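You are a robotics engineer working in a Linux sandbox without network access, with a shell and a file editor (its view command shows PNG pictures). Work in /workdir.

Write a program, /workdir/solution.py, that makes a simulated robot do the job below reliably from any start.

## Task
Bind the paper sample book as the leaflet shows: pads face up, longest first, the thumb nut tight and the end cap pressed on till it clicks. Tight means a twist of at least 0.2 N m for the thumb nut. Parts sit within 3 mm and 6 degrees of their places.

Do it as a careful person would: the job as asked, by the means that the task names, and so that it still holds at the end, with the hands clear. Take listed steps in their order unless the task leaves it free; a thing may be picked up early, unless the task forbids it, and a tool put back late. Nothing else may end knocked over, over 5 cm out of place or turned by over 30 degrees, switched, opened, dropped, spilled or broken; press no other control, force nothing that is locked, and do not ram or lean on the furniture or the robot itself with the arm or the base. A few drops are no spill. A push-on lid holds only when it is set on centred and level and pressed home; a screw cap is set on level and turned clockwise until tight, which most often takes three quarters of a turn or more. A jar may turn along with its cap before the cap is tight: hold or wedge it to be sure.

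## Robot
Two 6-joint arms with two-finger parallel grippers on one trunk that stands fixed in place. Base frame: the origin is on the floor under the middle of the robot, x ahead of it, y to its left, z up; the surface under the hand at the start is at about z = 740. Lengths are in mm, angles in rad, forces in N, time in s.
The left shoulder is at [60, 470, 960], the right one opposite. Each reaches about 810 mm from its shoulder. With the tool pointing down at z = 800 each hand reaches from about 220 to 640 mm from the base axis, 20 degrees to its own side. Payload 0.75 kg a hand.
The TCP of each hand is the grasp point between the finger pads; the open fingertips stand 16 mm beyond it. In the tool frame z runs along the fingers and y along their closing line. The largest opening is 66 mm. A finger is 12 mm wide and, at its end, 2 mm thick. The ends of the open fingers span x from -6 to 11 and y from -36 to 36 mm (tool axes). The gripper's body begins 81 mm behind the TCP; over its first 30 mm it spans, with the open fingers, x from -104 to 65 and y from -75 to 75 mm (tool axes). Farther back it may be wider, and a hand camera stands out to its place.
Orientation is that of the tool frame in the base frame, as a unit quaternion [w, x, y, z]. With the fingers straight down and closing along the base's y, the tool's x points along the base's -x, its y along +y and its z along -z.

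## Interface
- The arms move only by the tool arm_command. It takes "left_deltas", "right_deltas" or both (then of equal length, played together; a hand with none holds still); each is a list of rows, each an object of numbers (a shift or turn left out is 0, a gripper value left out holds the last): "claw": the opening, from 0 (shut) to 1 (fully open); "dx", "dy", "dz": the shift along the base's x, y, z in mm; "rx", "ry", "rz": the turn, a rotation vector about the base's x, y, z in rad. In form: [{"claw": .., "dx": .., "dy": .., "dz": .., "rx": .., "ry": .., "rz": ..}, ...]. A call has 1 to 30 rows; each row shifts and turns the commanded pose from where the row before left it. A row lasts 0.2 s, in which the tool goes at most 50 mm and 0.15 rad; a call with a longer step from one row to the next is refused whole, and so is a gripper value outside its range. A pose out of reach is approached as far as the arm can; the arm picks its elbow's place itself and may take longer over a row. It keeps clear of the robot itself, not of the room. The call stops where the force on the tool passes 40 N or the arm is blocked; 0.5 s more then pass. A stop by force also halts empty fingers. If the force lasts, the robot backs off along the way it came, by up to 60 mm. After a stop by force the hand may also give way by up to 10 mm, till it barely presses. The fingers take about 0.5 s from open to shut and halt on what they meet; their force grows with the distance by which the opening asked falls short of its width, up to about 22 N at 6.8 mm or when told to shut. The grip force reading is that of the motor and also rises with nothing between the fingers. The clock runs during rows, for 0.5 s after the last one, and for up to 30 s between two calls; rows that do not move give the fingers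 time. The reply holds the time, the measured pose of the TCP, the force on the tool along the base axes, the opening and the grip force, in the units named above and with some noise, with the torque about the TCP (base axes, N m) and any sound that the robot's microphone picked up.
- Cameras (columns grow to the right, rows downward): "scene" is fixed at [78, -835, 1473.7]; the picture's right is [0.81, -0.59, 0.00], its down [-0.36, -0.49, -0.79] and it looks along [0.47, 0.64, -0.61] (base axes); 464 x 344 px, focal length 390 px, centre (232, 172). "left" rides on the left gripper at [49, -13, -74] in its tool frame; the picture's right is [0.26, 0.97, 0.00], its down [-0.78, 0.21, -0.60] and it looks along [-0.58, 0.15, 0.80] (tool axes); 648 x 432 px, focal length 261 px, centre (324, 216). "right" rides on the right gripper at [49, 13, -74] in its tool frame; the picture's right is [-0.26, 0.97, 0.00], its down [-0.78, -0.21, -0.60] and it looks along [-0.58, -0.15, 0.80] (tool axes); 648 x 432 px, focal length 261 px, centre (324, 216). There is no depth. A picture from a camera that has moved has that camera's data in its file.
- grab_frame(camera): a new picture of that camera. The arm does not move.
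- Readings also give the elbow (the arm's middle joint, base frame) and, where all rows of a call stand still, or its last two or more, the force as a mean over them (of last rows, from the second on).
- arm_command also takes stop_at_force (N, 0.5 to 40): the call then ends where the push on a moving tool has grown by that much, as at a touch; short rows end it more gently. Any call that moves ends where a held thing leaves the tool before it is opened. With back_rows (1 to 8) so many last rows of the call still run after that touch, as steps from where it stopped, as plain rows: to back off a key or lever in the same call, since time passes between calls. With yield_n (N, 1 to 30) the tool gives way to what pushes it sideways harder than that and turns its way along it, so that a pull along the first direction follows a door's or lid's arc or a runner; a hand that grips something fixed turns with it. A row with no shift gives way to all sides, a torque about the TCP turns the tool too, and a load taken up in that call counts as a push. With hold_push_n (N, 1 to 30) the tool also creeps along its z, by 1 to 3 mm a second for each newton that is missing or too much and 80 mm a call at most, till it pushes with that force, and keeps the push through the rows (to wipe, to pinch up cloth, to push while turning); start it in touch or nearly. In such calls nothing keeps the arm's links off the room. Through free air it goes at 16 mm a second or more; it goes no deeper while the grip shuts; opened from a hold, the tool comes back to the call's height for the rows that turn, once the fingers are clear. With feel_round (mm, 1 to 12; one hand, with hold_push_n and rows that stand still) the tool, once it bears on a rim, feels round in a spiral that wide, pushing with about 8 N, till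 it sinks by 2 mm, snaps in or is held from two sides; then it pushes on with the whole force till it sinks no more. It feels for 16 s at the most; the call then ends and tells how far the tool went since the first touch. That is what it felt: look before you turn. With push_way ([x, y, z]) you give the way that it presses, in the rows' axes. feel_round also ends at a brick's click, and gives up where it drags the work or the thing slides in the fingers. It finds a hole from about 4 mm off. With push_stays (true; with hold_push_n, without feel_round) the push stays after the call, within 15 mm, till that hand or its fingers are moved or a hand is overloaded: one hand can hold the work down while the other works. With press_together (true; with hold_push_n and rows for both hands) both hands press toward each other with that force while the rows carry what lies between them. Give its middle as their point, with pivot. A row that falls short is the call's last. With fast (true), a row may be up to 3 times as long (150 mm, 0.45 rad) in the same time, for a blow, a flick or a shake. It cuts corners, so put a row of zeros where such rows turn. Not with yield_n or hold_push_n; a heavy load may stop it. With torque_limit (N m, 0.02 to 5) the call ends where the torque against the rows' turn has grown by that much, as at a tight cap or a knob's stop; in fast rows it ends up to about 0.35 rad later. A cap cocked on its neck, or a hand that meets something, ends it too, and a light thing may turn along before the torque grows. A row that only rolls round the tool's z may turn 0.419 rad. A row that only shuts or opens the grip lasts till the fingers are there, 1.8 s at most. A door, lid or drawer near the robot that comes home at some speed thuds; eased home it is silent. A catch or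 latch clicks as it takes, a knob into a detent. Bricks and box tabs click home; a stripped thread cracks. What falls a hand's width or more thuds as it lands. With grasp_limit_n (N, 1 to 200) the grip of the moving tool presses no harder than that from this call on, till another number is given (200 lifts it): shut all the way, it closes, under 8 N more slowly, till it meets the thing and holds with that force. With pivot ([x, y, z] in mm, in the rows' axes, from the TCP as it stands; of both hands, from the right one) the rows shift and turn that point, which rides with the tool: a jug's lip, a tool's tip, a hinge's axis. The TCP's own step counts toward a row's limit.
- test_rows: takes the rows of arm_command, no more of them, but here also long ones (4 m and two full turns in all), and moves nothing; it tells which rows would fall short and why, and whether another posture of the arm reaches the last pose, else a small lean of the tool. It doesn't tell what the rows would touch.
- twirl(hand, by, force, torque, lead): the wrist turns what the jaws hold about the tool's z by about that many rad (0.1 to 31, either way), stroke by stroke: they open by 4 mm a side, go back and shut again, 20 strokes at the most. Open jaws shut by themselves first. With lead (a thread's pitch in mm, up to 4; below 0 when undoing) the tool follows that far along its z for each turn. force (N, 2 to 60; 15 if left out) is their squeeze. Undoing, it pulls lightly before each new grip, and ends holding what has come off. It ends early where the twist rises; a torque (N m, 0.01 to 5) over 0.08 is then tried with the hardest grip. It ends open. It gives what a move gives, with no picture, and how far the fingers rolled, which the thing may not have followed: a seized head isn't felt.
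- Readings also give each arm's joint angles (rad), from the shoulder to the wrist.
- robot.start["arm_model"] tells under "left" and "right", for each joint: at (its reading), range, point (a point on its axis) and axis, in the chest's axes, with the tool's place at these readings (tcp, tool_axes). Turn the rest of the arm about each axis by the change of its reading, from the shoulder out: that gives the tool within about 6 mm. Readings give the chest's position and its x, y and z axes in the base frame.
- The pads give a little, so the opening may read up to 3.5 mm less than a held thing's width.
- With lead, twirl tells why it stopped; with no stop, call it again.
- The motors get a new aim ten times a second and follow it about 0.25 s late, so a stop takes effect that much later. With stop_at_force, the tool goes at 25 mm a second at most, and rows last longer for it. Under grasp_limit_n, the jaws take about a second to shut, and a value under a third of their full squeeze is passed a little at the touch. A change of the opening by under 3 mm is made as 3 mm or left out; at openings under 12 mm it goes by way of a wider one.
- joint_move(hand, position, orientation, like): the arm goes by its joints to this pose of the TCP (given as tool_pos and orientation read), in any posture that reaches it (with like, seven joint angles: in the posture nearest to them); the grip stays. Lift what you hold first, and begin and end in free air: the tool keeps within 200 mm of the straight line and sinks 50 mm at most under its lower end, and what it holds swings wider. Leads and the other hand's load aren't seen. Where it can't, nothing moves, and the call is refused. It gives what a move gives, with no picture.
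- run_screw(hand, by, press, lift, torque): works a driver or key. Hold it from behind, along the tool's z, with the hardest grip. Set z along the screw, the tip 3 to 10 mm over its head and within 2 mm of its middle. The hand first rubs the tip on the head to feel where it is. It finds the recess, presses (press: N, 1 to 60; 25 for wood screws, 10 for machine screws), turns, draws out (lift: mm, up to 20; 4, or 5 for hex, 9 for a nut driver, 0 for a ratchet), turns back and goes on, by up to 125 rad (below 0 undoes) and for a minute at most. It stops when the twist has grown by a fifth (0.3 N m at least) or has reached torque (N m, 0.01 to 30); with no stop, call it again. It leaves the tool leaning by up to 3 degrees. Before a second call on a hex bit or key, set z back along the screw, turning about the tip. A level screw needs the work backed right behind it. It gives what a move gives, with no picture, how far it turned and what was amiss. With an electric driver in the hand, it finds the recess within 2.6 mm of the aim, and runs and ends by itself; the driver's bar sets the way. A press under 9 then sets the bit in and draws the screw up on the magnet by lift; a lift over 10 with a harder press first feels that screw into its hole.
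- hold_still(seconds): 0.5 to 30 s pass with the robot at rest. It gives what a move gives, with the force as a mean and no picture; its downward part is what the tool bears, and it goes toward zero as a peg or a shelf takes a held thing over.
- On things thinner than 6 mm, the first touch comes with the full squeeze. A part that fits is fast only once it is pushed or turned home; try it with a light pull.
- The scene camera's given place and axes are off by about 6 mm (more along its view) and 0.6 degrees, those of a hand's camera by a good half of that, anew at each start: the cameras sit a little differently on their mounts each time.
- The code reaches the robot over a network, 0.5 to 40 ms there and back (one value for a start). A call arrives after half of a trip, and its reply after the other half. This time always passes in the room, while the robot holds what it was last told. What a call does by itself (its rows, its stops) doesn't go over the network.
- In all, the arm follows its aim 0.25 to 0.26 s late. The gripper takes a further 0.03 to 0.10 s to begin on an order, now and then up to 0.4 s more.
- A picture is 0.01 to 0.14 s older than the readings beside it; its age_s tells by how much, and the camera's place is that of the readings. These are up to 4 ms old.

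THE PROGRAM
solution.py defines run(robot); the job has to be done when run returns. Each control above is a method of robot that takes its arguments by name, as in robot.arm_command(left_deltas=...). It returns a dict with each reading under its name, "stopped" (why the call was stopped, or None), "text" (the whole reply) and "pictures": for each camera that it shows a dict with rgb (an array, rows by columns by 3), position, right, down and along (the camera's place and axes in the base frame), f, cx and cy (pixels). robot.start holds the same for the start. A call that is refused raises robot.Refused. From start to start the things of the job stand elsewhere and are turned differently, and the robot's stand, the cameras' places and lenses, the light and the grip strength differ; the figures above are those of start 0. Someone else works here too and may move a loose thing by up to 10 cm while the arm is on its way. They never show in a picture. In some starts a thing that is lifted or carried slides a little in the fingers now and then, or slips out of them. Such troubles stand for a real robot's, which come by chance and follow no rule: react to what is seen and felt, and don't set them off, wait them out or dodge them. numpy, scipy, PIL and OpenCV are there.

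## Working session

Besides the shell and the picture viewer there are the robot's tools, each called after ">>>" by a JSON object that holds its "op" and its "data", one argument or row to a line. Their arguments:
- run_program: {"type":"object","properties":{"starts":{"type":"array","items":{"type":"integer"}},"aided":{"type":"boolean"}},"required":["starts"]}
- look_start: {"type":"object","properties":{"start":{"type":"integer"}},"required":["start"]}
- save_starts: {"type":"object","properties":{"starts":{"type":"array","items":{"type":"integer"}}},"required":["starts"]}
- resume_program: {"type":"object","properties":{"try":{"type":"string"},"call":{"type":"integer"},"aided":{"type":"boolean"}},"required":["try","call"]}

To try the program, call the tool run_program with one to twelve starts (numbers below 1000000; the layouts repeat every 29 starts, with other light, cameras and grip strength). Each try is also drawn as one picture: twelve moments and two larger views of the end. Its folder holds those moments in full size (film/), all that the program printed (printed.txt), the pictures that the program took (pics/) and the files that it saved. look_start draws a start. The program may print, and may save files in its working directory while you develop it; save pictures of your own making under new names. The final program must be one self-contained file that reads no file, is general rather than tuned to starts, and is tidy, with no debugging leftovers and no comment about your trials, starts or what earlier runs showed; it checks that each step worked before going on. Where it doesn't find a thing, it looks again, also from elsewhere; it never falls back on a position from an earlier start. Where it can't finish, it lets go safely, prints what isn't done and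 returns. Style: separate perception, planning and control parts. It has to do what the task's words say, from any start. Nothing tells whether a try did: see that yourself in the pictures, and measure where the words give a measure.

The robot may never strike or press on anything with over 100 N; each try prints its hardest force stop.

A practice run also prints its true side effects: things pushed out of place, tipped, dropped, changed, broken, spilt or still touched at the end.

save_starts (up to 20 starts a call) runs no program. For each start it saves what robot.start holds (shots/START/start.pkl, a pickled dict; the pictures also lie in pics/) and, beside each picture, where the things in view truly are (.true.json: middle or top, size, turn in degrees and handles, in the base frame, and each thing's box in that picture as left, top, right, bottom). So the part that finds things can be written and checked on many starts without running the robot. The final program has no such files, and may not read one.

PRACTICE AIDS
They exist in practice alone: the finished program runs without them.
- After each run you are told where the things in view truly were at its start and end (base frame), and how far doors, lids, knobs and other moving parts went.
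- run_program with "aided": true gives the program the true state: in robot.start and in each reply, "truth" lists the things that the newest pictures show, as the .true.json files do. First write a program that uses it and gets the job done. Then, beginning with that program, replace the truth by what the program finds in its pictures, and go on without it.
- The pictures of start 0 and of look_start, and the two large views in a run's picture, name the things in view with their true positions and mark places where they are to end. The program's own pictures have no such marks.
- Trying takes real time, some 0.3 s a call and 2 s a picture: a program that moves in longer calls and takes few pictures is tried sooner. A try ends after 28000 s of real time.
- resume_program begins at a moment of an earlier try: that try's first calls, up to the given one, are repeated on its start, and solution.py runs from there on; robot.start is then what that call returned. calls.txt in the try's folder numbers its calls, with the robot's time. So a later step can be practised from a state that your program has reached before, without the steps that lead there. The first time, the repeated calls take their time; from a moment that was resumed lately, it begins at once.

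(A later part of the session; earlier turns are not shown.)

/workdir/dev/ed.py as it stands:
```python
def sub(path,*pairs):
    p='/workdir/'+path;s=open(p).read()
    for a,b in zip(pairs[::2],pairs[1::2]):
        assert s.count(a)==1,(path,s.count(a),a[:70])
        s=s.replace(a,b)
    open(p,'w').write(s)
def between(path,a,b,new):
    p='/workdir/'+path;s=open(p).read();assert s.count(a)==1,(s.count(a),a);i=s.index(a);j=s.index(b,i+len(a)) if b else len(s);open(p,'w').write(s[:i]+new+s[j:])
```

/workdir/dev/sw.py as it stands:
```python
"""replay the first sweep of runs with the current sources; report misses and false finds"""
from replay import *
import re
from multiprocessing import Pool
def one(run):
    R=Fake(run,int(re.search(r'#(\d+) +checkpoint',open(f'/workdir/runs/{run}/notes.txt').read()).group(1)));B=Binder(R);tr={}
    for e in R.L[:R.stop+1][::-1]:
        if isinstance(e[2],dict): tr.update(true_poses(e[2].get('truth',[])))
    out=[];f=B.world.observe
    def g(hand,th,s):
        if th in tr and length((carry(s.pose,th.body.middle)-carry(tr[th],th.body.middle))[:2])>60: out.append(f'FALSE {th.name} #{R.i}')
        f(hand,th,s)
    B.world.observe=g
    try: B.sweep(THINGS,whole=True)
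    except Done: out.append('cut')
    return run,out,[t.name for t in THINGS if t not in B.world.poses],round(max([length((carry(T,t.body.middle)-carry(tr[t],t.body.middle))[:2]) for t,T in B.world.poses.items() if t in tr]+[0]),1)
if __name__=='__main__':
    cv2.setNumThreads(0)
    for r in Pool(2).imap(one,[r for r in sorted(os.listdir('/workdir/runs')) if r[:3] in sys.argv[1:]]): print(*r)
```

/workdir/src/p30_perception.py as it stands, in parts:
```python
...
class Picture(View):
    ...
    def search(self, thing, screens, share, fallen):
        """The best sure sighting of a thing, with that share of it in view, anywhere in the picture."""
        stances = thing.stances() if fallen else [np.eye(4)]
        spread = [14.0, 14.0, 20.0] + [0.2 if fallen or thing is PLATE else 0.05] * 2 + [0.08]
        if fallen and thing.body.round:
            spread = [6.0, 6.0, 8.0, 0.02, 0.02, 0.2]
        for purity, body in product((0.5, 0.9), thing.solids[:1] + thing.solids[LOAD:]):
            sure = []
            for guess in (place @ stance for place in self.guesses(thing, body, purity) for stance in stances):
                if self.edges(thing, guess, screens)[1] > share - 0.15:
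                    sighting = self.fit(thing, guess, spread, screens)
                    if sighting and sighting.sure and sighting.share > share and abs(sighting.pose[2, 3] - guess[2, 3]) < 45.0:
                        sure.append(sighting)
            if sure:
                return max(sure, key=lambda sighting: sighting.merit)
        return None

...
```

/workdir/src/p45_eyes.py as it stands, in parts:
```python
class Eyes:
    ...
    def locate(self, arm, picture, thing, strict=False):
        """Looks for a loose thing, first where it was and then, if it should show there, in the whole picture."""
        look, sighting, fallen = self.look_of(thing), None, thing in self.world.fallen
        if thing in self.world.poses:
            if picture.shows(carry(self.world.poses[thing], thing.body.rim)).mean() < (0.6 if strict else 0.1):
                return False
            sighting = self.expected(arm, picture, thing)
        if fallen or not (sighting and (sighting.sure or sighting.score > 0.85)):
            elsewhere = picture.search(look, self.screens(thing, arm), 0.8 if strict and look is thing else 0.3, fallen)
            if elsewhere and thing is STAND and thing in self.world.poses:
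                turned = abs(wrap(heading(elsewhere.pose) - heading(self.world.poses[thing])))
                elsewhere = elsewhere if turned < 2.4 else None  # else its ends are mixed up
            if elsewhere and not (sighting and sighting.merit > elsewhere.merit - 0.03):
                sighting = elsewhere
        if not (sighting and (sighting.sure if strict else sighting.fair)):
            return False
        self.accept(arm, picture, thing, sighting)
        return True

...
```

View /workdir/v/m.png

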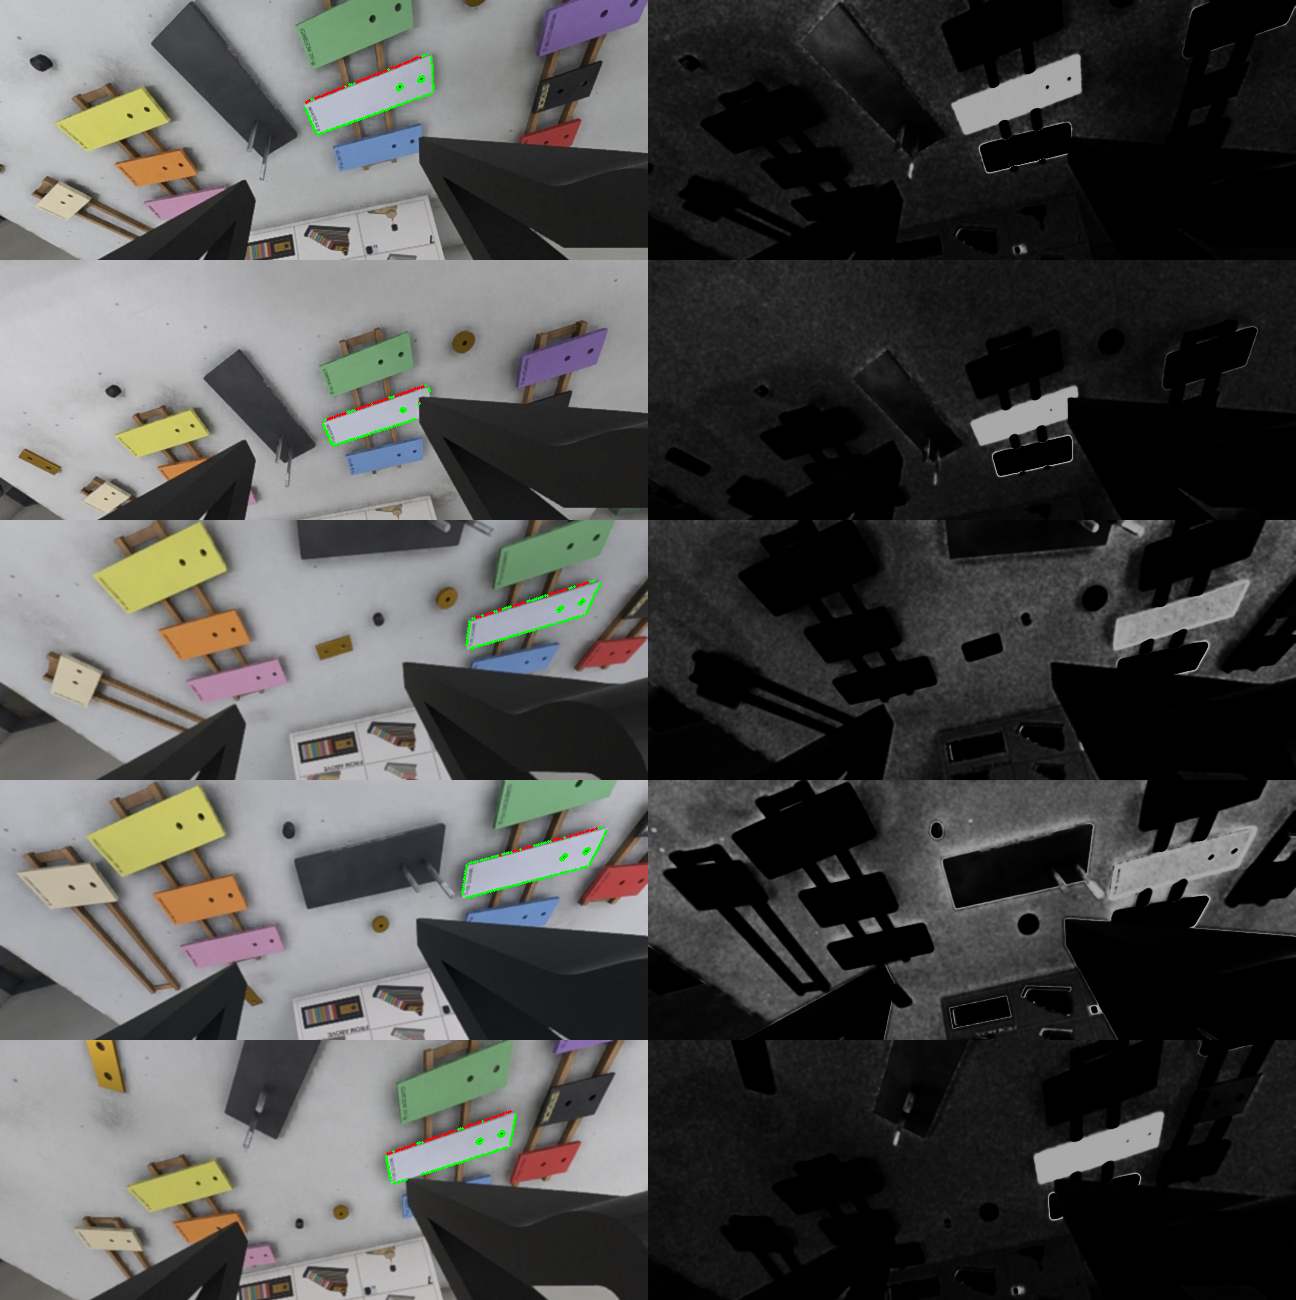

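```bash
cd /workdir/dev; python3 - <<'E'
from ed import *
sub('src/p30_perception.py',"product((0.5, 0.9), thing","product((0.5, 0.9, 0.2), thing")
sub('src/p45_eyes.py',"0.8 if strict and look is thing else 0.3","0.72 if strict and look is thing else 0.3")
E
time python3 sw.py 023 025 026 027
```

```text
023_start0 [] [] 9.0
023_start17 [] [] 7.1
023_start3 [] [] 14.9
023_start6 [] [] 8.8
025_start0 [] [] 6.5
025_start12 [] [] 14.5
025_start18 [] [] 7.3
025_start27 [] [] 7.0
025_start3 [] [] 14.6
025_start6 [] [] 8.7
026_start10 [] [] 6.6
026_start13 [] [] 10.1
026_start14 [] [] 5.3
026_start15 [] [] 10.6
026_start16 [] [] 4.8
026_start19 [] [] 11.7
026_start20 [] [] 6.6
026_start21 [] [] 4.1
026_start22 [] [] 11.0
026_start27 [] [] 6.7
026_start3 [] [] 14.0
026_start8 [] [] 11.2
027_start14 [] [] 5.1
027_start16 [] [] 3.6
027_start17 [] [] 7.9
027_start27 [] [] 8.0
027_start28 [] [] 22.7
027_start6 [] [] 10.2
real	4m29.591s
user	8m31.114s
sys	0m14.831s
```

```bash
cd /workdir; ls; cat mk.sh; wc -l src/*; df -h /workdir | tail -1; ls dev
```

```text
__pycache__
dev
mk.sh
old
pics
runs
shots
solution.py
src
start0
v
#!/bin/bash
cd /workdir; cat src/p*.py dev/trace.py $1 > solution.py; python3 -m py_compile solution.py; python3 -m pyflakes solution.py 2>/dev/null | head
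   178 src/p10_geometry.py
   205 src/p20_things.py
   379 src/p30_perception.py
   118 src/p40_world.py
   131 src/p45_eyes.py
   401 src/p50_planning.py
   175 src/p60_control.py
   513 src/p70_task.py
  2100 total
/dev/vda        252G  8.9G   73G  11% /
a1.py
a10.py
a11.py
a12.py
a2.py
a3.py
a4.py
a5.py
a6.py
a7.py
a8.py
a9.py
ba.py
c1.py
c2.py
cal_006_start0.pkl
cal_006_start5.pkl
e1.py
e2.py
e3.py
e4.py
e5.py
e6.py
e7.py
ed.py
ev.py
ev2.py
ev3.py
f1.py
f2.py
finger.pkl
g1.py
g2.py
g3.py
g4.py
gal.py
gal2.py
h1.py
h2.py
h3.py
h4.py
h5.py
k1.py
kin0.py
lab.py
lab2.py
lab3.py
lib.py
m1.py
m2.py
m3.py
mkset.py
mont.py
n1.py
n2.py
n3.py
n4.py
n5.py
nn.sh
o0.txt
o1.py
o5.txt
r1.py
r2.py
r3.py
r5.py
reach.py
rec.py
replay.py
show.py
sm.py
sw.py
sw2.py
t1.py
t10.py
t2.py
t3.py
t3o.py
t4.py
t5.py
t6.py
t7.py
t8.py
t9.py
trace.py
truths.py
vis0.py
w1.py
w2.py
wp.py
x1.py
x2.py
x3.py
x4.py
x5.py
x6.py
x7.py
x_tumble.py
xlib.py
```

```bash
cd /workdir; cat src/p10_geometry.py src/p20_things.py
```

```text
"""Binds the paper sample book: pads, cover and clamp plate on the posts, then nut and end cap."""

import copy
from contextlib import suppress
from dataclasses import dataclass
from itertools import product

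import cv2
import numpy as np
from scipy.spatial.transform import Rotation

# =============================================================================
# Geometry.  Lengths in mm, angles in rad, poses as 4 x 4 matrices.
# =============================================================================

UP = np.array([0.0, 0.0, 1.0])


def rotation(vector):
    return cv2.Rodrigues(np.array(vector, float))[0]


def pose(turn=None, place=(0.0, 0.0, 0.0)):
    T = np.eye(4)
    if turn is not None:
        T[:3, :3] = turn
    T[:3, 3] = place
    return T


def shift(x=0.0, y=0.0, z=0.0):
    return pose(None, (x, y, z))


def spin(axis, angle):
    """Turn(s) about coordinate axis 0, 1 or 2; angle may be an array."""
    angle = np.asarray(angle, float)
    T = np.zeros(angle.shape + (4, 4))
    i, j = (axis + 1) % 3, (axis + 2) % 3
    T[..., axis, axis] = T[..., 3, 3] = 1.0
    T[..., i, i] = T[..., j, j] = np.cos(angle)
    T[..., j, i] = np.sin(angle)
    T[..., i, j] = -T[..., j, i]
    return T


def level(x, y, z, yaw):
    return shift(x, y, z) @ spin(2, yaw)


def from_axes(axes, place):
    """Pose from three axes that are only nearly orthonormal."""
    u, _, vt = np.linalg.svd(np.transpose(axes))
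    return pose(u @ vt, place)


def inverse(T):
    out = np.zeros_like(T)
    R = np.swapaxes(T[..., :3, :3], -1, -2)
    out[..., :3, :3] = R
    out[..., :3, 3] = -(R @ T[..., :3, 3:])[..., 0]
    out[..., 3, 3] = 1.0
    return out


def carry(T, points):
    return points @ T[:3, :3].T + T[:3, 3]


def heading(T):
    return np.arctan2(T[..., 1, 0], T[..., 0, 0])


def slope(T):
    """Angle between a pose's z axis and the vertical."""
    return float(np.arccos(np.clip(T[2, 2], -1.0, 1.0)))


def wrap(angle):
    return (angle + np.pi) % (2 * np.pi) - np.pi


def length(v):
    return np.linalg.norm(v, axis=-1)


def unit(v):
    return v / np.maximum(length(v), 1e-9)[..., None]


def difference(A, B):
    """Shift and rotation vector, in the base's axes, that take pose B to pose A."""
    turn = Rotation.from_matrix(A[:3, :3] @ B[:3, :3].T).as_rotvec()
    return np.r_[A[:3, 3] - B[:3, 3], turn]


def nudged(T, step):
    """Inverse of difference: pose T shifted and turned in the base's axes."""
    return pose(rotation(step[3:]) @ T[:3, :3], T[:3, 3] + step[:3])


def blend(A, B, share):
    return nudged(A, difference(B, A) * share)


class Chain:
    """Kinematics of one arm: waist, shoulder, elbow and a roll-pitch-roll wrist.

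    Joint angles are those of the right arm; the left arm's readings are mirrored into them.
    """

    JOINTS = [0, 1, 3, 4, 5, 6]
    AXES = (2, 1, 1, 2, 1, 2)

    def __init__(self, model, chest):
        points = np.array(model["point"])[self.JOINTS] + chest[2] * UP
        mirror = np.sign(model["axis"][0][2])
        self.signs = np.array([mirror, 1, 1, mirror, 1, mirror])
        self.limits = np.array(model["range"])[self.JOINTS]
        self.zero = np.zeros(6)
        self.base = shift(*points[1])
        upper = points[2] - points[1]
        self.upper = length(upper)
        self.fore = length(points[4] - points[2])
        self.hand = shift(z=length(model["tcp"] + chest[2] * UP - points[4]))
        at = self.angles(model["at"])
        self.crook = np.arctan2(upper[0] * np.cos(at[0]) + upper[1] * np.sin(at[0]), upper[2]) - at[1]

    def angles(self, reading):
        return np.array(reading)[self.JOINTS] * self.signs

    def reading(self, q):
        return np.insert(q * self.signs, 2, 0.0).tolist()

    def corrected(self, errors):
        """This arm with errors in its joints' zeros, its base, its links and its hand."""
        other = copy.copy(self)
        other.zero = errors[:6]
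        other.base = nudged(self.base, errors[6:12])
        other.upper, other.fore = self.upper + errors[12], self.fore + errors[13]
        other.hand = self.hand @ nudged(np.eye(4), errors[14:20] + errors[20:26])
        return other

    def frames(self, q):
        """Frames of the six joints and of the tool."""
        links = [np.eye(4)] * 6
        links[2] = shift(self.upper * np.sin(self.crook), 0.0, self.upper * np.cos(self.crook))
        links[3] = shift(z=self.fore)
        T, out = self.base, []
        for link, axis, angle in zip(links, self.AXES, q + self.zero):
            T = T @ link @ spin(axis, angle)
            out.append(T)
        return out + [T @ self.hand]

    def tool(self, q):
        return self.frames(q)[-1]

    def jacobian(self, q):
        frames = self.frames(q)
        axes = np.array([F[:3, k] for F, k in zip(frames, self.AXES)])
        levers = frames[-1][:3, 3] - np.array([F[:3, 3] for F in frames[:6]])
        return np.vstack([np.cross(axes, levers).T, axes.T])

    def solve(self, T):
        """Elbow-up joint angles for tool pose(s) T, and how much reach (mm) is left over."""
        T = inverse(self.base) @ T @ inverse(self.hand)
        wrist = T[..., :3, 3]
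        a, b = self.upper, self.fore
        span = np.clip(length(wrist), 50.0, a + b - 0.01)
        bend = np.arccos((span * span - a * a - b * b) / (2 * a * b))
        lift = np.arctan2(b * np.sin(bend), a + b * np.cos(bend))
        waist = np.arctan2(wrist[..., 1], wrist[..., 0])
        shoulder = np.arctan2(length(wrist[..., :2]), wrist[..., 2]) - lift - self.crook
        elbow = bend + self.crook
        W = inverse(spin(2, waist) @ spin(1, shoulder + elbow)) @ T
        q = np.stack([waist, shoulder, elbow, np.arctan2(W[..., 1, 2], W[..., 0, 2]),
                      np.arccos(np.clip(W[..., 2, 2], -1, 1)), np.arctan2(W[..., 2, 1], -W[..., 2, 0])], axis=-1)
        return wrap(q - self.zero), a + b - length(wrist)


# =============================================================================
# The things of the job, as the leaflet shows them.  A part's frame lies on its
# underside at its first hole, with x toward its far end.  The stand's frame
# lies on its base at the tall post, so a bound part is just raised from there.
# =============================================================================

TABLE = 740.0
REST = TABLE + 12.0
POST_PITCH = 28.0
BASE = 14.0
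TALL_POST = 100.0
SHORT_POST = 73.0
WORK_AREA = np.array([[212.0, -760.0], [810.0, 540.0]])


@dataclass(frozen=True)
class Colour:
    """Log ratios red/green and green/blue and a range of brightness, all relative to the table's."""
    red: float
    yellow: float
    spread: float
    darkest: float = 0.15
    lightest: float = 4.0
    also: tuple = ()  # other looks of the same stuff

    def likeness(self, rgb, least_spread=0.0):
        red, green, blue = np.moveaxis(rgb + 0.024, -1, 0)
        off = np.hypot(np.log(red / green) - self.red, np.log(green / blue) - self.yellow) / max(self.spread, least_spread)
        light = (red + green + blue) / 3
        like = 1.0 / (1.0 + off ** 4 + (self.darkest / light) ** 8 + (light / self.lightest) ** 8)
        return np.max([like] + [look.likeness(rgb) for look in self.also], axis=0)


BLACK = Colour(0.0, 0.0, 0.25, 0.0, 0.5)
CHARCOAL = Colour(0.0, 0.0, 0.25, 0.07, 0.5)
BRASS = Colour(0.26, 1.05, 0.28, 0.1, also=(Colour(0.1, 0.6, 0.45, 1.05),))  # it may glint
TURNED_BRASS = Colour(0.27, 1.4, 0.3, 0.08, also=(BRASS, Colour(0.2, 0.6, 0.16, 0.1), Colour(0.0, 0.5, 0.25, 0.7)))
STEEL = Colour(0.0, 0.0, 0.2, 0.1)
WOOD = Colour(0.24, 0.3, 0.12, 0.12)
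BARE = Colour(0.0, 0.0, 0.06, 0.42)


class Solid:
    """An upright prism on the x axis: a box, or a rod where no width is given."""

    def __init__(self, colour, back, front, bottom, top, width=None, bevel=0.0, knurl=0.0, trust=1.0):
        self.colour, self.round, self.bevel, self.knurl = colour, width is None, bevel, knurl
        half = (front - back if self.round else width) / 2
        self.low, self.high = np.array([back, -half, bottom]), np.array([front, half, top])
        self.middle = (self.low + self.high) / 2
        if self.round:
            self.normals = circle(int(np.clip(4 * half, 16, 53)))
            self.rim = self.middle * [1, 1, 0] + half * self.normals
            self.weights = np.full(len(self.rim), trust)
        else:
            corners = np.array([[back, -half, 0], [front, -half, 0], [front, half, 0], [back, half, 0]])
            sides = [np.linspace(a, b, int(length(b - a) / 3) + 4)[1:-1] for a, b in zip(corners, np.roll(corners, -1, 0))]
            self.rim = np.vstack(sides)
            counts = np.array([len(side) for side in sides])
            self.normals = np.repeat([[0.0, -1, 0], [1, 0, 0], [0, 1, 0], [-1, 0, 0]], counts, axis=0)
            self.weights = trust * np.repeat(np.minimum(1.0, 18.0 / counts), counts)  # a side's samples share errors

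    def skin(self):
        """Points that stand for it as an obstacle: its top, and the axis of a tall one."""
        axis = np.linspace(self.middle * [1, 1, 0], self.middle * [1, 1, 0] + self.high[2] * UP, 12)
        if self.round:
            return np.vstack([self.rim[::2] + self.high[2] * UP, axis])
        xs, ys = (np.linspace(a, b, int((b - a) / 9) + 2) for a, b in zip(self.low[:2], self.high[:2]))
        return np.array(list(product(xs, ys, [self.high[2]])))

    def hull(self):
        top = self.rim + self.high[2] * UP
        return np.vstack([self.rim + self.low[2] * UP, top - self.bevel * UP, top - self.bevel * self.normals])

    def outside(self, points):
        """How far points lie outside this solid's box."""
        return np.maximum(self.low - points, points - self.high).max(axis=-1)

    def hides(self, eye, points):
        """Which points lie behind or in this solid's box, seen from the eye."""
        way = points - eye
        way = np.where(np.abs(way) < 1e-6, 1e-6, way)
        a, b = (self.low - eye) / way, (self.high - eye) / way
        enter, leave = np.minimum(a, b).max(axis=1), np.maximum(a, b).min(axis=1)
        return (enter < leave) & (enter < 1.0 - 1.0 / length(way)) & (leave > 0.0)


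def circle(count):
    angles = np.arange(count) * 2 * np.pi / count
    return np.c_[np.cos(angles), np.sin(angles), np.zeros(count)]


@dataclass
class Emblem:
    """What marks one face of a part: a bend in brightness across three rows of points, at one of several places."""
    rows: np.ndarray  # place, row, point, coordinate
    least: float
    on_top: bool


@dataclass(eq=False)
class Thing:
    name: str
    solids: list
    holes: tuple = ()
    bore: float = 3.45
    emblem: Emblem = None
    blind: bool = False  # its hole is open only at the underside

    @property
    def labelled(self):
        return self.emblem is not None and self.emblem.on_top

    @property
    def body(self):
        return self.solids[0]

    @property
    def is_stand(self):
        return self.name == STAND.name

    @property
    def size(self):
        return self.body.high - self.body.low

    def twin(self, T, like):
        """Of the poses in which a round or symmetric thing looks as at T, the one nearest to another."""
        turn = heading(inverse(T) @ like)
        if not self.body.round:
            turn = np.pi * np.round(turn / np.pi)
        return T @ shift(self.body.middle[0]) @ spin(2, turn) @ shift(-self.body.middle[0])

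    def hull(self):
        return np.vstack([solid.hull() for solid in self.solids])

    def face(self, eye):
        """Points on the plain part of the face that it shows to an eye."""
        body = self.body
        z = np.clip(eye[2], body.low[2] + 1.0, body.high[2] - 1.0)
        if body.round:
            return 0.6 * body.rim + z * UP
        xs = np.arange(body.low[0] + 4.0, body.high[0] - (14.0 if self.labelled else 3.0), 6.0)
        return np.array([[x, y * body.high[1], z] for x in xs for y in (-0.85, -0.5, 0.5, 0.85)])

    def mouths(self, eye):
        """The middles of the holes that an eye looks into."""
        steep = unit(eye - self.body.middle)[2]
        shown = steep < -0.3 or steep > 0.3 and not self.blind
        return [np.array([x, 0.0, self.body.high[2] * (steep > 0.0)]) for x in self.holes if shown]

    def stances(self):
        """Turns about its middle into the ways in which it may lie after a fall, the right way first."""
        if self.body.round:
            tilts = (np.pi / 2, 2.43) if self.body.bevel else (np.pi / 2,)
            turns = [np.eye(4), spin(0, np.pi)] + [spin(2, k * np.pi / 6) @ spin(1, tilt) for tilt in tilts for k in range(12)]
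        else:
            tilts = [np.eye(4)] + [spin(axis, angle) for axis in (0, 1) for angle in (0.35, -0.35, 0.8, -0.8)]
            turns = [tilt @ spin(0, over) for tilt in tilts for over in (0.0, np.pi)[:1 + self.labelled]]
        turns = [shift(*self.body.middle) @ turn @ shift(*-self.body.middle) for turn in turns]
        return [shift(z=-carry(turn, self.hull())[:, 2].min()) @ turn for turn in turns]


def slab(name, colour, long, width=48.0, thick=7.0, labelled=True):
    end = long - 14.0
    rows = np.array([[[(end - x, y0 + y, 0.0) for y in range(0, 20, 2)] for x in (5.5, 14.0, 22.5)] for y0 in (-16, -2)])
    lettering = Emblem(rows, 0.026, True) if labelled else None
    return Thing(name, [Solid(colour, -14.0, end, 0.0, thick, width)], (0.0, POST_PITCH), emblem=lettering)


STAND = Thing("stand", [Solid(BLACK, -24.9, 165.4, -BASE, 0.0, 69.7, bevel=0.5),
                        Solid(STEEL, -3.0, 3.0, 0.0, TALL_POST, bevel=0.1),
                        Solid(STEEL, POST_PITCH - 3.0, POST_PITCH + 3.0, 0.0, SHORT_POST, bevel=0.1)])
PLATE = slab("clamp plate", BRASS, 56.0, 26.0, 6.0, labelled=False)
SLABS = [slab("white pad", Colour(-0.018, -0.064, 0.037, 0.5), 168.0),
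         slab("pink pad", Colour(0.28, -0.18, 0.13), 157.0),
         slab("yellow pad", Colour(0.01, 0.64, 0.17), 146.0),
         slab("blue pad", Colour(-0.24, -0.28, 0.15), 135.0),
         slab("green pad", Colour(-0.32, 0.32, 0.14), 124.0),
         slab("orange pad", Colour(0.40, 0.64, 0.17), 113.0),
         slab("purple pad", Colour(0.21, -0.44, 0.14), 102.0),
         slab("cream pad", Colour(0.05, 0.155, 0.07, 0.5), 91.0),
         slab("red pad", Colour(0.89, 0.04, 0.25, 0.1), 80.0),
         slab("cover board", BLACK, 70.0, thick=5.0),
         PLATE]
BOSS = Emblem(np.array([[(radius + step) * arc for step in (-1.5, 0.0, 1.5)]
                        for radius in (6.5, 7.5, 8.5, 9.5) for arc in np.split(circle(36), 12)]), 0.17, False)
NUT = Thing("thumb nut", [Solid(TURNED_BRASS, -13.25, 13.25, 4.5, 14.0, knurl=0.4),
                          Solid(TURNED_BRASS, -7.25, 7.25, 0.0, 4.5)], (0.0,), bore=3.0, emblem=BOSS)
CAP = Thing("end cap", [Solid(CHARCOAL, -7.5, 7.5, 0.0, 16.0, bevel=3.0)], (0.0,), bore=3.0, blind=True)
POST = Thing("post", [Solid(STEEL, -3.0, 3.0, 0.0, 26.0)])  # the piece by which the stand is dragged
PARTS = SLABS + [NUT, CAP]
THINGS = [STAND] + PARTS
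SEATS = dict(zip(SLABS + [NUT], np.cumsum([0.0] + [part.size[2] for part in SLABS])))
SEATS[CAP] = TALL_POST - 9.0
THREAD_START = SEATS[NUT] + 6.0  # the nut slides down the post this far
LOAD = len(STAND.solids)  # which of a loaded stand's solids is the uppermost part


def loaded_stand(top):
    """The stand as it looks with a part uppermost; that part has some play on the posts."""
    (back, _, _), (front, half, thick) = top.body.low, top.body.high
    solid = Solid(top.body.colour, back, front, SEATS[top], SEATS[top] + thick, 2 * half, trust=0.15)
    return Thing(STAND.name, STAND.solids + [solid])
```

```bash
cd /workdir; cat src/p70_task.py
```

```text
# =============================================================================
# The job: each step is tried, checked, and tried again where it went wrong.
# =============================================================================

PARKED = {"left": shift(290.0, 500.0, 1000.0) @ DOWN, "right": shift(290.0, -500.0, 1000.0) @ DOWN}
STROKE = 1.5 * np.pi  # an odd number of quarter turns, so that each new grip centres the nut the other way
TIGHT = 0.3  # N m; half as much again as is asked for, since the readings are rough


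class Stuck(Exception):
    """The job cannot go on."""


class Binder:
    def __init__(self, robot):
        start = robot.start
        self.robot = robot
        self.world = World({hand: Chain(start["arm_model"][hand], start["chest position"]) for hand in PARKED})
        self.arms = {hand: Arm(robot, hand, self.world) for hand in PARKED}
        self.eyes = Eyes(robot, self.world, self.arms)
        self.planner = Planner(self.world, self.eyes)
        self.to_do = list(PARTS)

    # ----- getting about -----

    def travel(self, arm, tool, slack=8.0):
        for _ in range(3):
            if all(arm.swing(q) for q in self.planner.path(arm, arm.chain.solve(tool)[0])):
                if length(difference(arm.tool(), tool)[:3]) > slack:
                    arm.move(tool, 120.0, free=False)
                return
            arm.move(self.planner.raised(arm.chain, arm.tool(), arm.tool()[2, 3] + 50.0), free=False)
        raise Stuck(f"the {arm.hand} arm's way is blocked")

    def rise(self, arm):
        """Goes straight up till the hand, and what it holds, is above the posts."""
        top = TABLE + BASE + TALL_POST + 36.0
        if arm.tool()[2, 3] < top - 3.0:
            arm.move(self.planner.raised(arm.chain, arm.tool(), top), 120.0, free=False)

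    def park(self, arm):
        if length(arm.tool()[:3, 3] - PARKED[arm.hand][:3, 3]) > 60.0:
            self.travel(arm, PARKED[arm.hand], 50.0)

    def use(self, hand):
        """The arm to work with, once the other is out of its way."""
        for arm in self.arms.values():
            if arm.hand != hand:
                self.park(arm)
        return self.arms[hand]

    def let_go(self, arm, opening=FULL_OPENING):
        arm.held = None
        arm.set_opening(opening)

    # ----- finding things -----

    def sweep(self, wanted, shifted=0.0, whole=False):
        """Looks over the table, strip by strip, till the wanted things are found."""
        taken = []
        for hand, tool in self.planner.sweep(shifted, [arm.hand for arm in self.arms.values() if arm.held]):
            arm = self.use(hand)
            self.travel(arm, tool, 50.0)
            picture = self.eyes.picture(arm)
            self.eyes.survey(arm, picture, THINGS)
            taken += [] if arm.held else [(arm, arm.q, picture)]
            if not whole and all(thing in self.world.poses for thing in wanted):
                break
        for arm, q, picture in taken:
            picture.camera = arm.chain.tool(q) @ self.world.mounts[arm.hand]
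            self.eyes.floor.note(picture)

    def find(self, thing):
        for shifted in (0.0, 60.0, -45.0):
            if thing not in self.world.poses:
                self.sweep([thing], shifted)
            if thing not in self.world.poses and thing is not STAND:
                self.world.fallen.add(thing)
        if thing not in self.world.poses:
            raise Stuck(f"the {thing.name} is nowhere to be seen")

    def looks(self, arm, thing, near=None, close=True):
        """Pictures that show a thing: a close one, then two from farther off and from different sides."""
        if not arm.held and arm.opening < FULL_OPENING - 5.0:
            arm.set_opening(FULL_OPENING)
        tried = []
        for wide in (False, True, True)[not close:]:
            views = [T for T in self.planner.views(arm, thing, near, wide=wide)
                     if all(length(difference(T, other)[3:]) > 0.9 for other in tried)]
            if views:
                tried += views[:wide]
                self.travel(arm, views[0])
                picture = self.eyes.picture(arm)
                if self.eyes.locate(arm, picture, thing, strict=wide):
                    yield picture

    def inspect(self, arm, thing, near=None, close=True):
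        """A picture that shows a thing; without one, the thing counts as lost."""
        picture = next(self.looks(arm, thing, near, close), None)
        if picture is None:
            self.world.forget(thing)
        return picture

    def seek(self, arm, part, last):
        """Looks for a part that has fallen from a pose."""
        self.world.fallen.add(part)
        self.world.put(part, level(*last[:2, 3], TABLE, heading(last)), World.UNKNOWN)
        self.inspect(arm, part, close=False)

    # ----- moving things -----

    def haul(self, arm, goal):
        """Moves against a drag, which makes the soft arm trail."""
        trail = arm.move(goal, 40.0, free=False)[:2]
        if 3.0 < length(trail) < 25.0:
            arm.move(shift(*-trail) @ goal, 40.0, free=False)

    def bring_stand(self):
        """Makes sure that a hand reaches the posts."""
        for _ in range(5):
            self.find(STAND)
            if any(self.planner.can_bind(hand, self.world.poses[STAND]) for hand in self.arms):
                return
            plan = self.planner.drag()
            if plan is None:
                break
            arm = self.use(plan[0])
            if self.inspect(arm, STAND, plan[1]):
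                plan = self.planner.drag()
                if plan and plan[0] == arm.hand:
                    self.drag_stand(arm, *plan[1:])
        raise Stuck("the stand's posts are out of reach")

    def drag_stand(self, arm, tool, step, end):
        arm.set_opening(24.0)
        self.travel(arm, backed(tool, HOVER))
        self.straddle(arm, tool)
        arm.set_opening(0.0)
        if arm.opening > POST.size[0] / 2:
            self.haul(arm, shift(*step) @ arm.tool())
            self.world.put(STAND, end, [5.0, 5.0, 1.0, 0.01, 0.01, 0.5])
        arm.set_opening(24.0)
        arm.move(backed(arm.tool(), HOVER), free=False)
        self.inspect(arm, STAND)

    def look_round(self, arm, part, near):
        """A picture of a part, in which its neighbours and the rests about it are found too."""
        picture = self.inspect(arm, part, near)
        if picture:
            self.eyes.survey(arm, picture, [thing for thing in self.world.poses if thing is not part])
            self.eyes.rails = picture.rails()
        return picture

    def pull(self, part, waiting):
        """Slides a part to where it can be taken, with the fingertips on its top."""
        touch = self.planner.fingertips_on(part)
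        if touch is None:
            raise Stuck(f"the {part.name} is out of reach")
        arm, before = self.use(touch[0]), self.world.poses[part]
        if not self.look_round(arm, part, touch[1]) or length(difference(self.world.poses[part], before)[:2]) > 20.0:
            return
        plan = self.planner.pull(part, waiting)
        if plan and plan.blocker:
            self.attempt(plan.blocker, (*waiting, part))
        elif plan and plan.hand == arm.hand:
            arm.set_opening(20.0)
            self.travel(arm, shift(z=25.0) @ plan.tool)
            arm.move(shift(z=8.0) @ plan.tool, 50.0)
            arm.move(shift(z=-3.0) @ plan.tool, 30.0, free=False)
            self.haul(arm, shift(*plan.step) @ shift(z=-9.0) @ plan.tool)
            arm.move(shift(z=30.0) @ arm.tool(), free=False)
            self.world.put(part, shift(*plan.step) @ self.world.poses[part], [8.0, 8.0, 1.0, 0.01, 0.01, 0.1])
            self.planner.setbacks.pop(part, None)
            self.inspect(arm, part)

    def approach(self, arm, part, route, to_posts):
        """Goes over a part and looks at it and its neighbours from there; gives the route that then holds."""
        if not self.look_round(arm, part, self.world.poses[part] @ route.grasp.tool):
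            return None
        for _ in range(4):
            route = self.planner.route(part, [arm.hand], to_posts, route.grasp)
            if route is None:
                break
            hover = backed(self.world.poses[part] @ route.grasp.tool, HOVER)
            gap = difference(hover, arm.tool())
            if length(gap[:3]) < 25.0 and length(gap[3:]) < 0.2:
                return route
            self.travel(arm, hover)
            if not self.eyes.locate(arm, self.eyes.picture(arm), part):
                return route
        return None

    def straddle(self, arm, tool):
        """Brings the open fingers down round a part; tells whether they got there."""
        if length(arm.move(backed(tool, 14.0))[:3]) > 15.0:
            return False
        for _ in range(3):
            if length(arm.move(backed(tool, 7.0), 40.0)[:2]) < 2.0:
                break
        high = arm.move(tool, 30.0, free=False)[2]
        if high > 1.0:
            arm.lower(min(high, 6.0))
        return (arm.tool() - tool)[2, 3] < 3.5

    def pick(self, arm, part, grasp):
        """Takes up a part; tells whether it sits in the fingers."""
        lay = self.world.poses[part]
        tool = lay @ grasp.tool
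        if grasp.opening < arm.opening - 3.0:
            arm.set_opening(grasp.opening)
        if self.straddle(arm, tool):
            arm.set_opening(0.0)
            if -2.5 < grasp.width - arm.opening < 5.0:
                self.world.forget(part)
                self.world.floors[part] = TABLE
                arm.held, arm.grip = part, inverse(arm.tool()) @ lay
                arm.grip[1, 3] = inverse(grasp.tool)[1, 3]
                arm.move(self.planner.lifted(arm), free=False)
                if self.eyes.measure_grip(arm, self.eyes.picture(arm)) or part.body.round:
                    self.planner.setbacks.pop(part, None)
                    return True
                arm.move(tool, 40.0, free=False)
            self.let_go(arm, grasp.opening)
        arm.move(backed(tool, HOVER), free=False)
        self.world.put(part, lay, [8.0] * 3 + [0.1] * 3)
        self.planner.setbacks.setdefault(part, []).append(grasp)
        return False

    def put_down(self, arm, spot):
        part = arm.held
        self.travel(arm, shift(z=35.0) @ spot @ inverse(arm.grip))
        self.eyes.measure_grip(arm, self.eyes.picture(arm))
        arm.move(shift(z=10.0) @ spot @ inverse(arm.grip))
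        arm.move(shift(z=0.3) @ spot @ inverse(arm.grip), 30.0, free=False)
        self.world.put(part, arm.tool() @ arm.grip, [3.0] * 3 + [0.03] * 3)
        self.let_go(arm, arm.opening + 20.0)
        arm.move(backed(arm.tool(), HOVER), free=False)
        if slope(spot) > 0.1 or part in self.world.fallen:
            self.seek(arm, part, spot)

    def set_aside(self, arm):
        """Puts the held part down on a free spot, so that it can be taken anew."""
        self.rise(arm)
        spot = self.planner.aside(self.use(arm.hand))
        if spot is None:
            raise Stuck(f"there is no room to put the {arm.held.name} down")
        self.put_down(arm, spot)

    # ----- binding -----

    def over_posts(self, arm, height, aside=(0.0, 0.0), turn=0.0):
        """The tool pose that has the held part in line with the posts, at a height over the base."""
        seat = self.world.poses[STAND] @ level(*aside, height, turn)
        if arm.held.body.round:
            return self.planner.upright(arm.hand, seat[:3, 3], 0.0) @ shift(*-arm.grip[:3, 3])
        return seat @ inverse(arm.grip)

    def offset(self, arm):
        """The held part's pose in the stand's frame."""
        return inverse(self.world.poses[STAND]) @ arm.tool() @ arm.grip

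    def on_post(self, arm, height=TALL_POST - 2.3, hole=0):
        """Whether the tall post passes through the held part, and one of its holes is below a height."""
        T = self.offset(arm)
        return (length(T[:2, 3]) < min(9.0, 0.45 * arm.held.size[1]) and slope(T) < 0.2
                and T[2, 3] + hole * POST_PITCH * T[2, 0] < height)

    def reached(self, arm, height, hole=0):
        """Looks whether the held part has got down the posts to a height, and where that has left the stand."""
        picture = self.eyes.picture(arm)
        self.eyes.measure_grip(arm, picture)
        self.eyes.follow_stand(arm, picture, self.offset(arm)[:2, 3] * self.on_post(arm))
        return self.on_post(arm, height + 2.2, hole)

    def aim(self, arm):
        """Sees the stand and the held part in one picture, from just beside the posts; tells whether it can go on."""
        for attempt in range(6):
            tools = np.array([self.over_posts(arm, TALL_POST + high, far * way[:2])
                              for high in (22.0, 36.0) for far in (14.0, 28.0, 45.0, 70.0) for way in circle(8)])
            views = self.planner.views(arm, STAND, self.over_posts(arm, TALL_POST), tools)
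            if not views:
                break
            self.travel(arm, views[attempt % len(views)], 5.0)
            picture = self.eyes.picture(arm)
            self.eyes.measure_grip(arm, picture)
            if self.eyes.confirm(arm, picture, STAND):
                ends = [self.over_posts(arm, z) for z in (TALL_POST + 8.0, release_height(arm.held, arm.grip))]
                return np.isfinite(strain(arm.chain, np.array(ends), 8.0)).all()
            if attempt % 2:
                helper = next(hand for hand in self.arms if hand != arm.hand)
                self.inspect(self.use(helper), STAND, close=False)
                self.find(STAND)
                self.use(arm.hand)
        return False

    def line_up(self, arm):
        """Brings the held part to where a turn of the shoulder alone sets it on the tall post."""
        goal, hole = self.over_posts(arm, TALL_POST), arm.grip[:3, 3]
        q = arm.chain.solve(goal)[0]
        q[1] += 8.0 / arm.chain.jacobian(q)[2, 1]
        low = TALL_POST + 8.0 - self.offset(arm)[2, 3]
        if low > 0.0:
            arm.move(shift(z=low + 4.0) @ arm.tool(), free=False)
        arm.move(arm.chain.tool(q), 60.0)
        for allowed in np.linspace(0.5, 1.0, 5):
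            wrist = arm.turns_to(goal, hole) * [0, 0, 0, 1, 1, 1]
            miss = length(arm.chain.jacobian(arm.q)[:3] @ wrist)
            if miss > 3.5 or self.offset(arm)[2, 3] < TALL_POST + 2.5:
                arm.move(arm.chain.tool(q), 30.0)
            elif miss > allowed:
                arm.turn(wrist)
            else:
                break

    def mounted(self, arm):
        """Whether the held part looks to be on the tall post and, but for the cap, slides on down it."""
        if not self.reached(arm, TALL_POST - 4.5):
            return False
        if arm.held is CAP or self.on_post(arm, TALL_POST - 10.0):
            return True
        return arm.move(self.over_posts(arm, TALL_POST - 14.0), 40.0, free=False)[2] < 7.5

    def mount(self, arm):
        """Gets the held part's hole onto the tall post: by sight, and by feel where that is not enough."""
        for _ in range(3):
            if not self.aim(arm):
                return False
            self.line_up(arm)
            arm.lower(self.offset(arm)[2, 3] - TALL_POST + 4.5)
            short = self.offset(arm)[2, 3] - TALL_POST
            if short > 0.8:  # the joint's friction has held it back
                arm.lower(2.0 * short + 9.0)
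            if self.mounted(arm):
                return True
            arm.feel_round()
            if self.mounted(arm):
                return True
            self.rise(arm)
        return False

    def thread(self, arm):
        """Brings a pad, the cover or the plate from the tall post's tip down both posts."""
        past, aside = SHORT_POST - 4.5, np.zeros(2)
        for turn in (0.0, 0.0, 0.02, -0.02, 0.04, -0.04):
            if self.on_post(arm, past, 1):
                break
            arm.move(self.over_posts(arm, SHORT_POST + 4.0, aside, turn), 50.0, free=False)
            arm.move(self.over_posts(arm, SHORT_POST - 7.0, aside, turn), 20.0, free=False)
            if self.reached(arm, past, 1):
                break
            if not self.on_post(arm):
                return False
            aside = -0.6 * self.offset(arm)[:2, 3]
        else:
            return False
        arm.move(self.over_posts(arm, release_height(arm.held, arm.grip)), 50.0, free=False)
        return True

    def slip_on(self, arm):
        """Brings the nut down to just over the thread."""
        if not self.on_post(arm, THREAD_START + 12.0):
            arm.move(self.over_posts(arm, THREAD_START + 2.0), 30.0, free=False)
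        return True

    def press_on(self, arm):
        """Presses the cap home, harder and harder till it clicks."""
        arm.lower(max(0.0, self.offset(arm)[2, 3] - SEATS[CAP]))
        for force in (10.0, 16.0, 23.0, 30.0):
            if "snap" not in arm.heard:
                arm.press(force)
        return "snap" in arm.heard

    def regrip(self, arm, nut):
        """Shuts the fingers on the nut where it is seen near a guess, in the stand's frame; gives that pose."""
        for _ in range(3):
            picture = self.eyes.picture(arm)
            self.eyes.follow_stand(arm, picture)
            seen = self.eyes.on_stand(arm, picture, NUT, nut, [2.0, 2.0, 3.0] + [0.005] * 3)
            nut = nut if seen is None else shift(*seen[:3, 3])
            goal = self.planner.upright(arm.hand, carry(self.world.poses[STAND] @ nut, NUT_GRIP * UP), arm.q[5])
            if np.abs(difference(goal, arm.tool())[:3]).max() < 1.5:
                break
            arm.move(goal, 30.0)
        arm.relax(0.3)
        arm.set_opening(0.0)
        return nut if NUT.size[0] - arm.opening < 8.0 else None

    def stroke(self, arm, friction):
        """Turns the nut clockwise through one stroke, in small steps while it bears; tells whether it is tight."""
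        while arm.q[5] < STROKE / 2 - 0.1 and not arm.roll(STROKE / 2 - arm.q[5], torque_limit=0.12):
            twists = []
            while arm.q[5] < STROKE / 2 + 0.45 and (len(twists) < 4 or np.mean(twists[-4:]) > 0.1):
                arm.roll(0.03)
                twists.append(arm.twist() - friction)
                if sum(twists[-3:]) / 3 > TIGHT or sum(twists[-12:]) / 12 > 0.8 * TIGHT:
                    return True
                if len(twists) > 30:
                    return False
        return False

    def tighten(self, arm):
        """Screws down the nut that lies loose on the thread; tells whether it was there."""
        nut, frictions = shift(z=THREAD_START), []
        for _ in range(20):
            arm.relax()
            arm.roll(-STROKE / 2 - arm.q[5], 0.4)
            frictions.append(-arm.twist())
            nut = self.regrip(arm, nut)
            tight = nut is not None and self.stroke(arm, max(0.0, np.mean(frictions)))
            seated = tight and nut[2, 3] < SEATS[NUT] + 2.5
            if tight and not seated:  # it binds on the thread: back off and start it anew
                arm.roll(-STROKE / 2 - arm.q[5])
            self.let_go(arm, NUT.size[0] + 18.0)
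            if seated or nut is None:
                return seated
        raise Stuck("the thumb nut does not get tight")

    def check_seat(self, arm, part):
        """Looks whether a pad, the cover or the plate lies in its place on the stand."""
        seat = self.eyes.bound[part]
        for picture in self.looks(arm, STAND):
            seen = self.eyes.on_stand(arm, picture, part, seat, [0.5, 0.5, 2.0, 0.02, 0.02, 0.02])
            if seen is not None:
                miss = difference(seen, seat)
                if length(miss[:2]) < 2.5 and abs(miss[2]) < 3.0 and length(miss[3:]) < 0.08:
                    return True
        return False

    def finish(self, arm):
        """Lets go of a part that is on the posts and sees it home; tells whether it is."""
        part = arm.held
        self.let_go(arm, part.size[1] + 19.0)
        self.eyes.bound[part] = shift(z=SEATS[part])
        home = self.tighten(arm) if part is NUT else part is not CAP or "snap" in arm.heard
        self.rise(arm)
        if home and (part.body.round or self.check_seat(arm, part)):
            return True
        self.world.put(part, self.world.poses[STAND] @ self.eyes.bound.pop(part), World.UNKNOWN)
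        self.inspect(arm, part)
        return False

    def recover(self, arm):
        """Sees to a part that has left the fingers; tells whether it ends in its place."""
        if STAND in self.world.poses and self.on_post(arm):
            return self.finish(arm)
        part, last = arm.held, arm.tool() @ arm.grip
        self.let_go(arm)
        self.seek(arm, part, last)
        return False

    def attempt(self, part, waiting=()):
        """Takes a part one stage on: nearer, to a handier spot, or to its place; tells whether it is there.

        Where other parts are waiting for it to be out of their way, it goes to a free spot only.
        """
        self.bring_stand()
        self.find(part)
        route = self.planner.route(part, list(self.arms), not waiting)
        if route is None:
            self.pull(part, waiting)
            return False
        arm = self.use(route.hand)
        route = self.approach(arm, part, route, not waiting)
        if route is None or not self.pick(arm, part, route.grasp):
            return False
        if route.spot is not None:
            self.put_down(arm, route.spot)
            return False
        arm.heard = ""
        if self.mount(arm) and {NUT: self.slip_on, CAP: self.press_on}.get(part, self.thread)(arm):
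            return self.finish(arm)
        self.set_aside(arm)
        return False

    def bind(self, part):
        for _ in range(16):
            try:
                home = self.attempt(part)
            except Dropped as drop:
                home = self.recover(*drop.args)
            if home:
                return
        raise Stuck(f"the {part.name} would not go on")

    def work(self):
        self.sweep(THINGS, whole=True)
        while self.to_do:
            self.bind(self.to_do[0])
            del self.to_do[0]

    def withdraw(self):
        """Puts down what is still held and takes the hands away."""
        for arm in self.arms.values():
            with suppress(Stuck, Dropped):
                if arm.held:
                    self.set_aside(arm)
            with suppress(Stuck, Dropped):
                self.rise(arm)
                self.park(arm)


def run(robot):
    binder = Binder(robot)
    try:
        binder.work()
    except Stuck as trouble:
        print(f"Stopped, because {trouble}. Not done: {', '.join(part.name for part in binder.to_do)}.")
    else:
        print("The book is bound.")
    finally:
        binder.withdraw()
```

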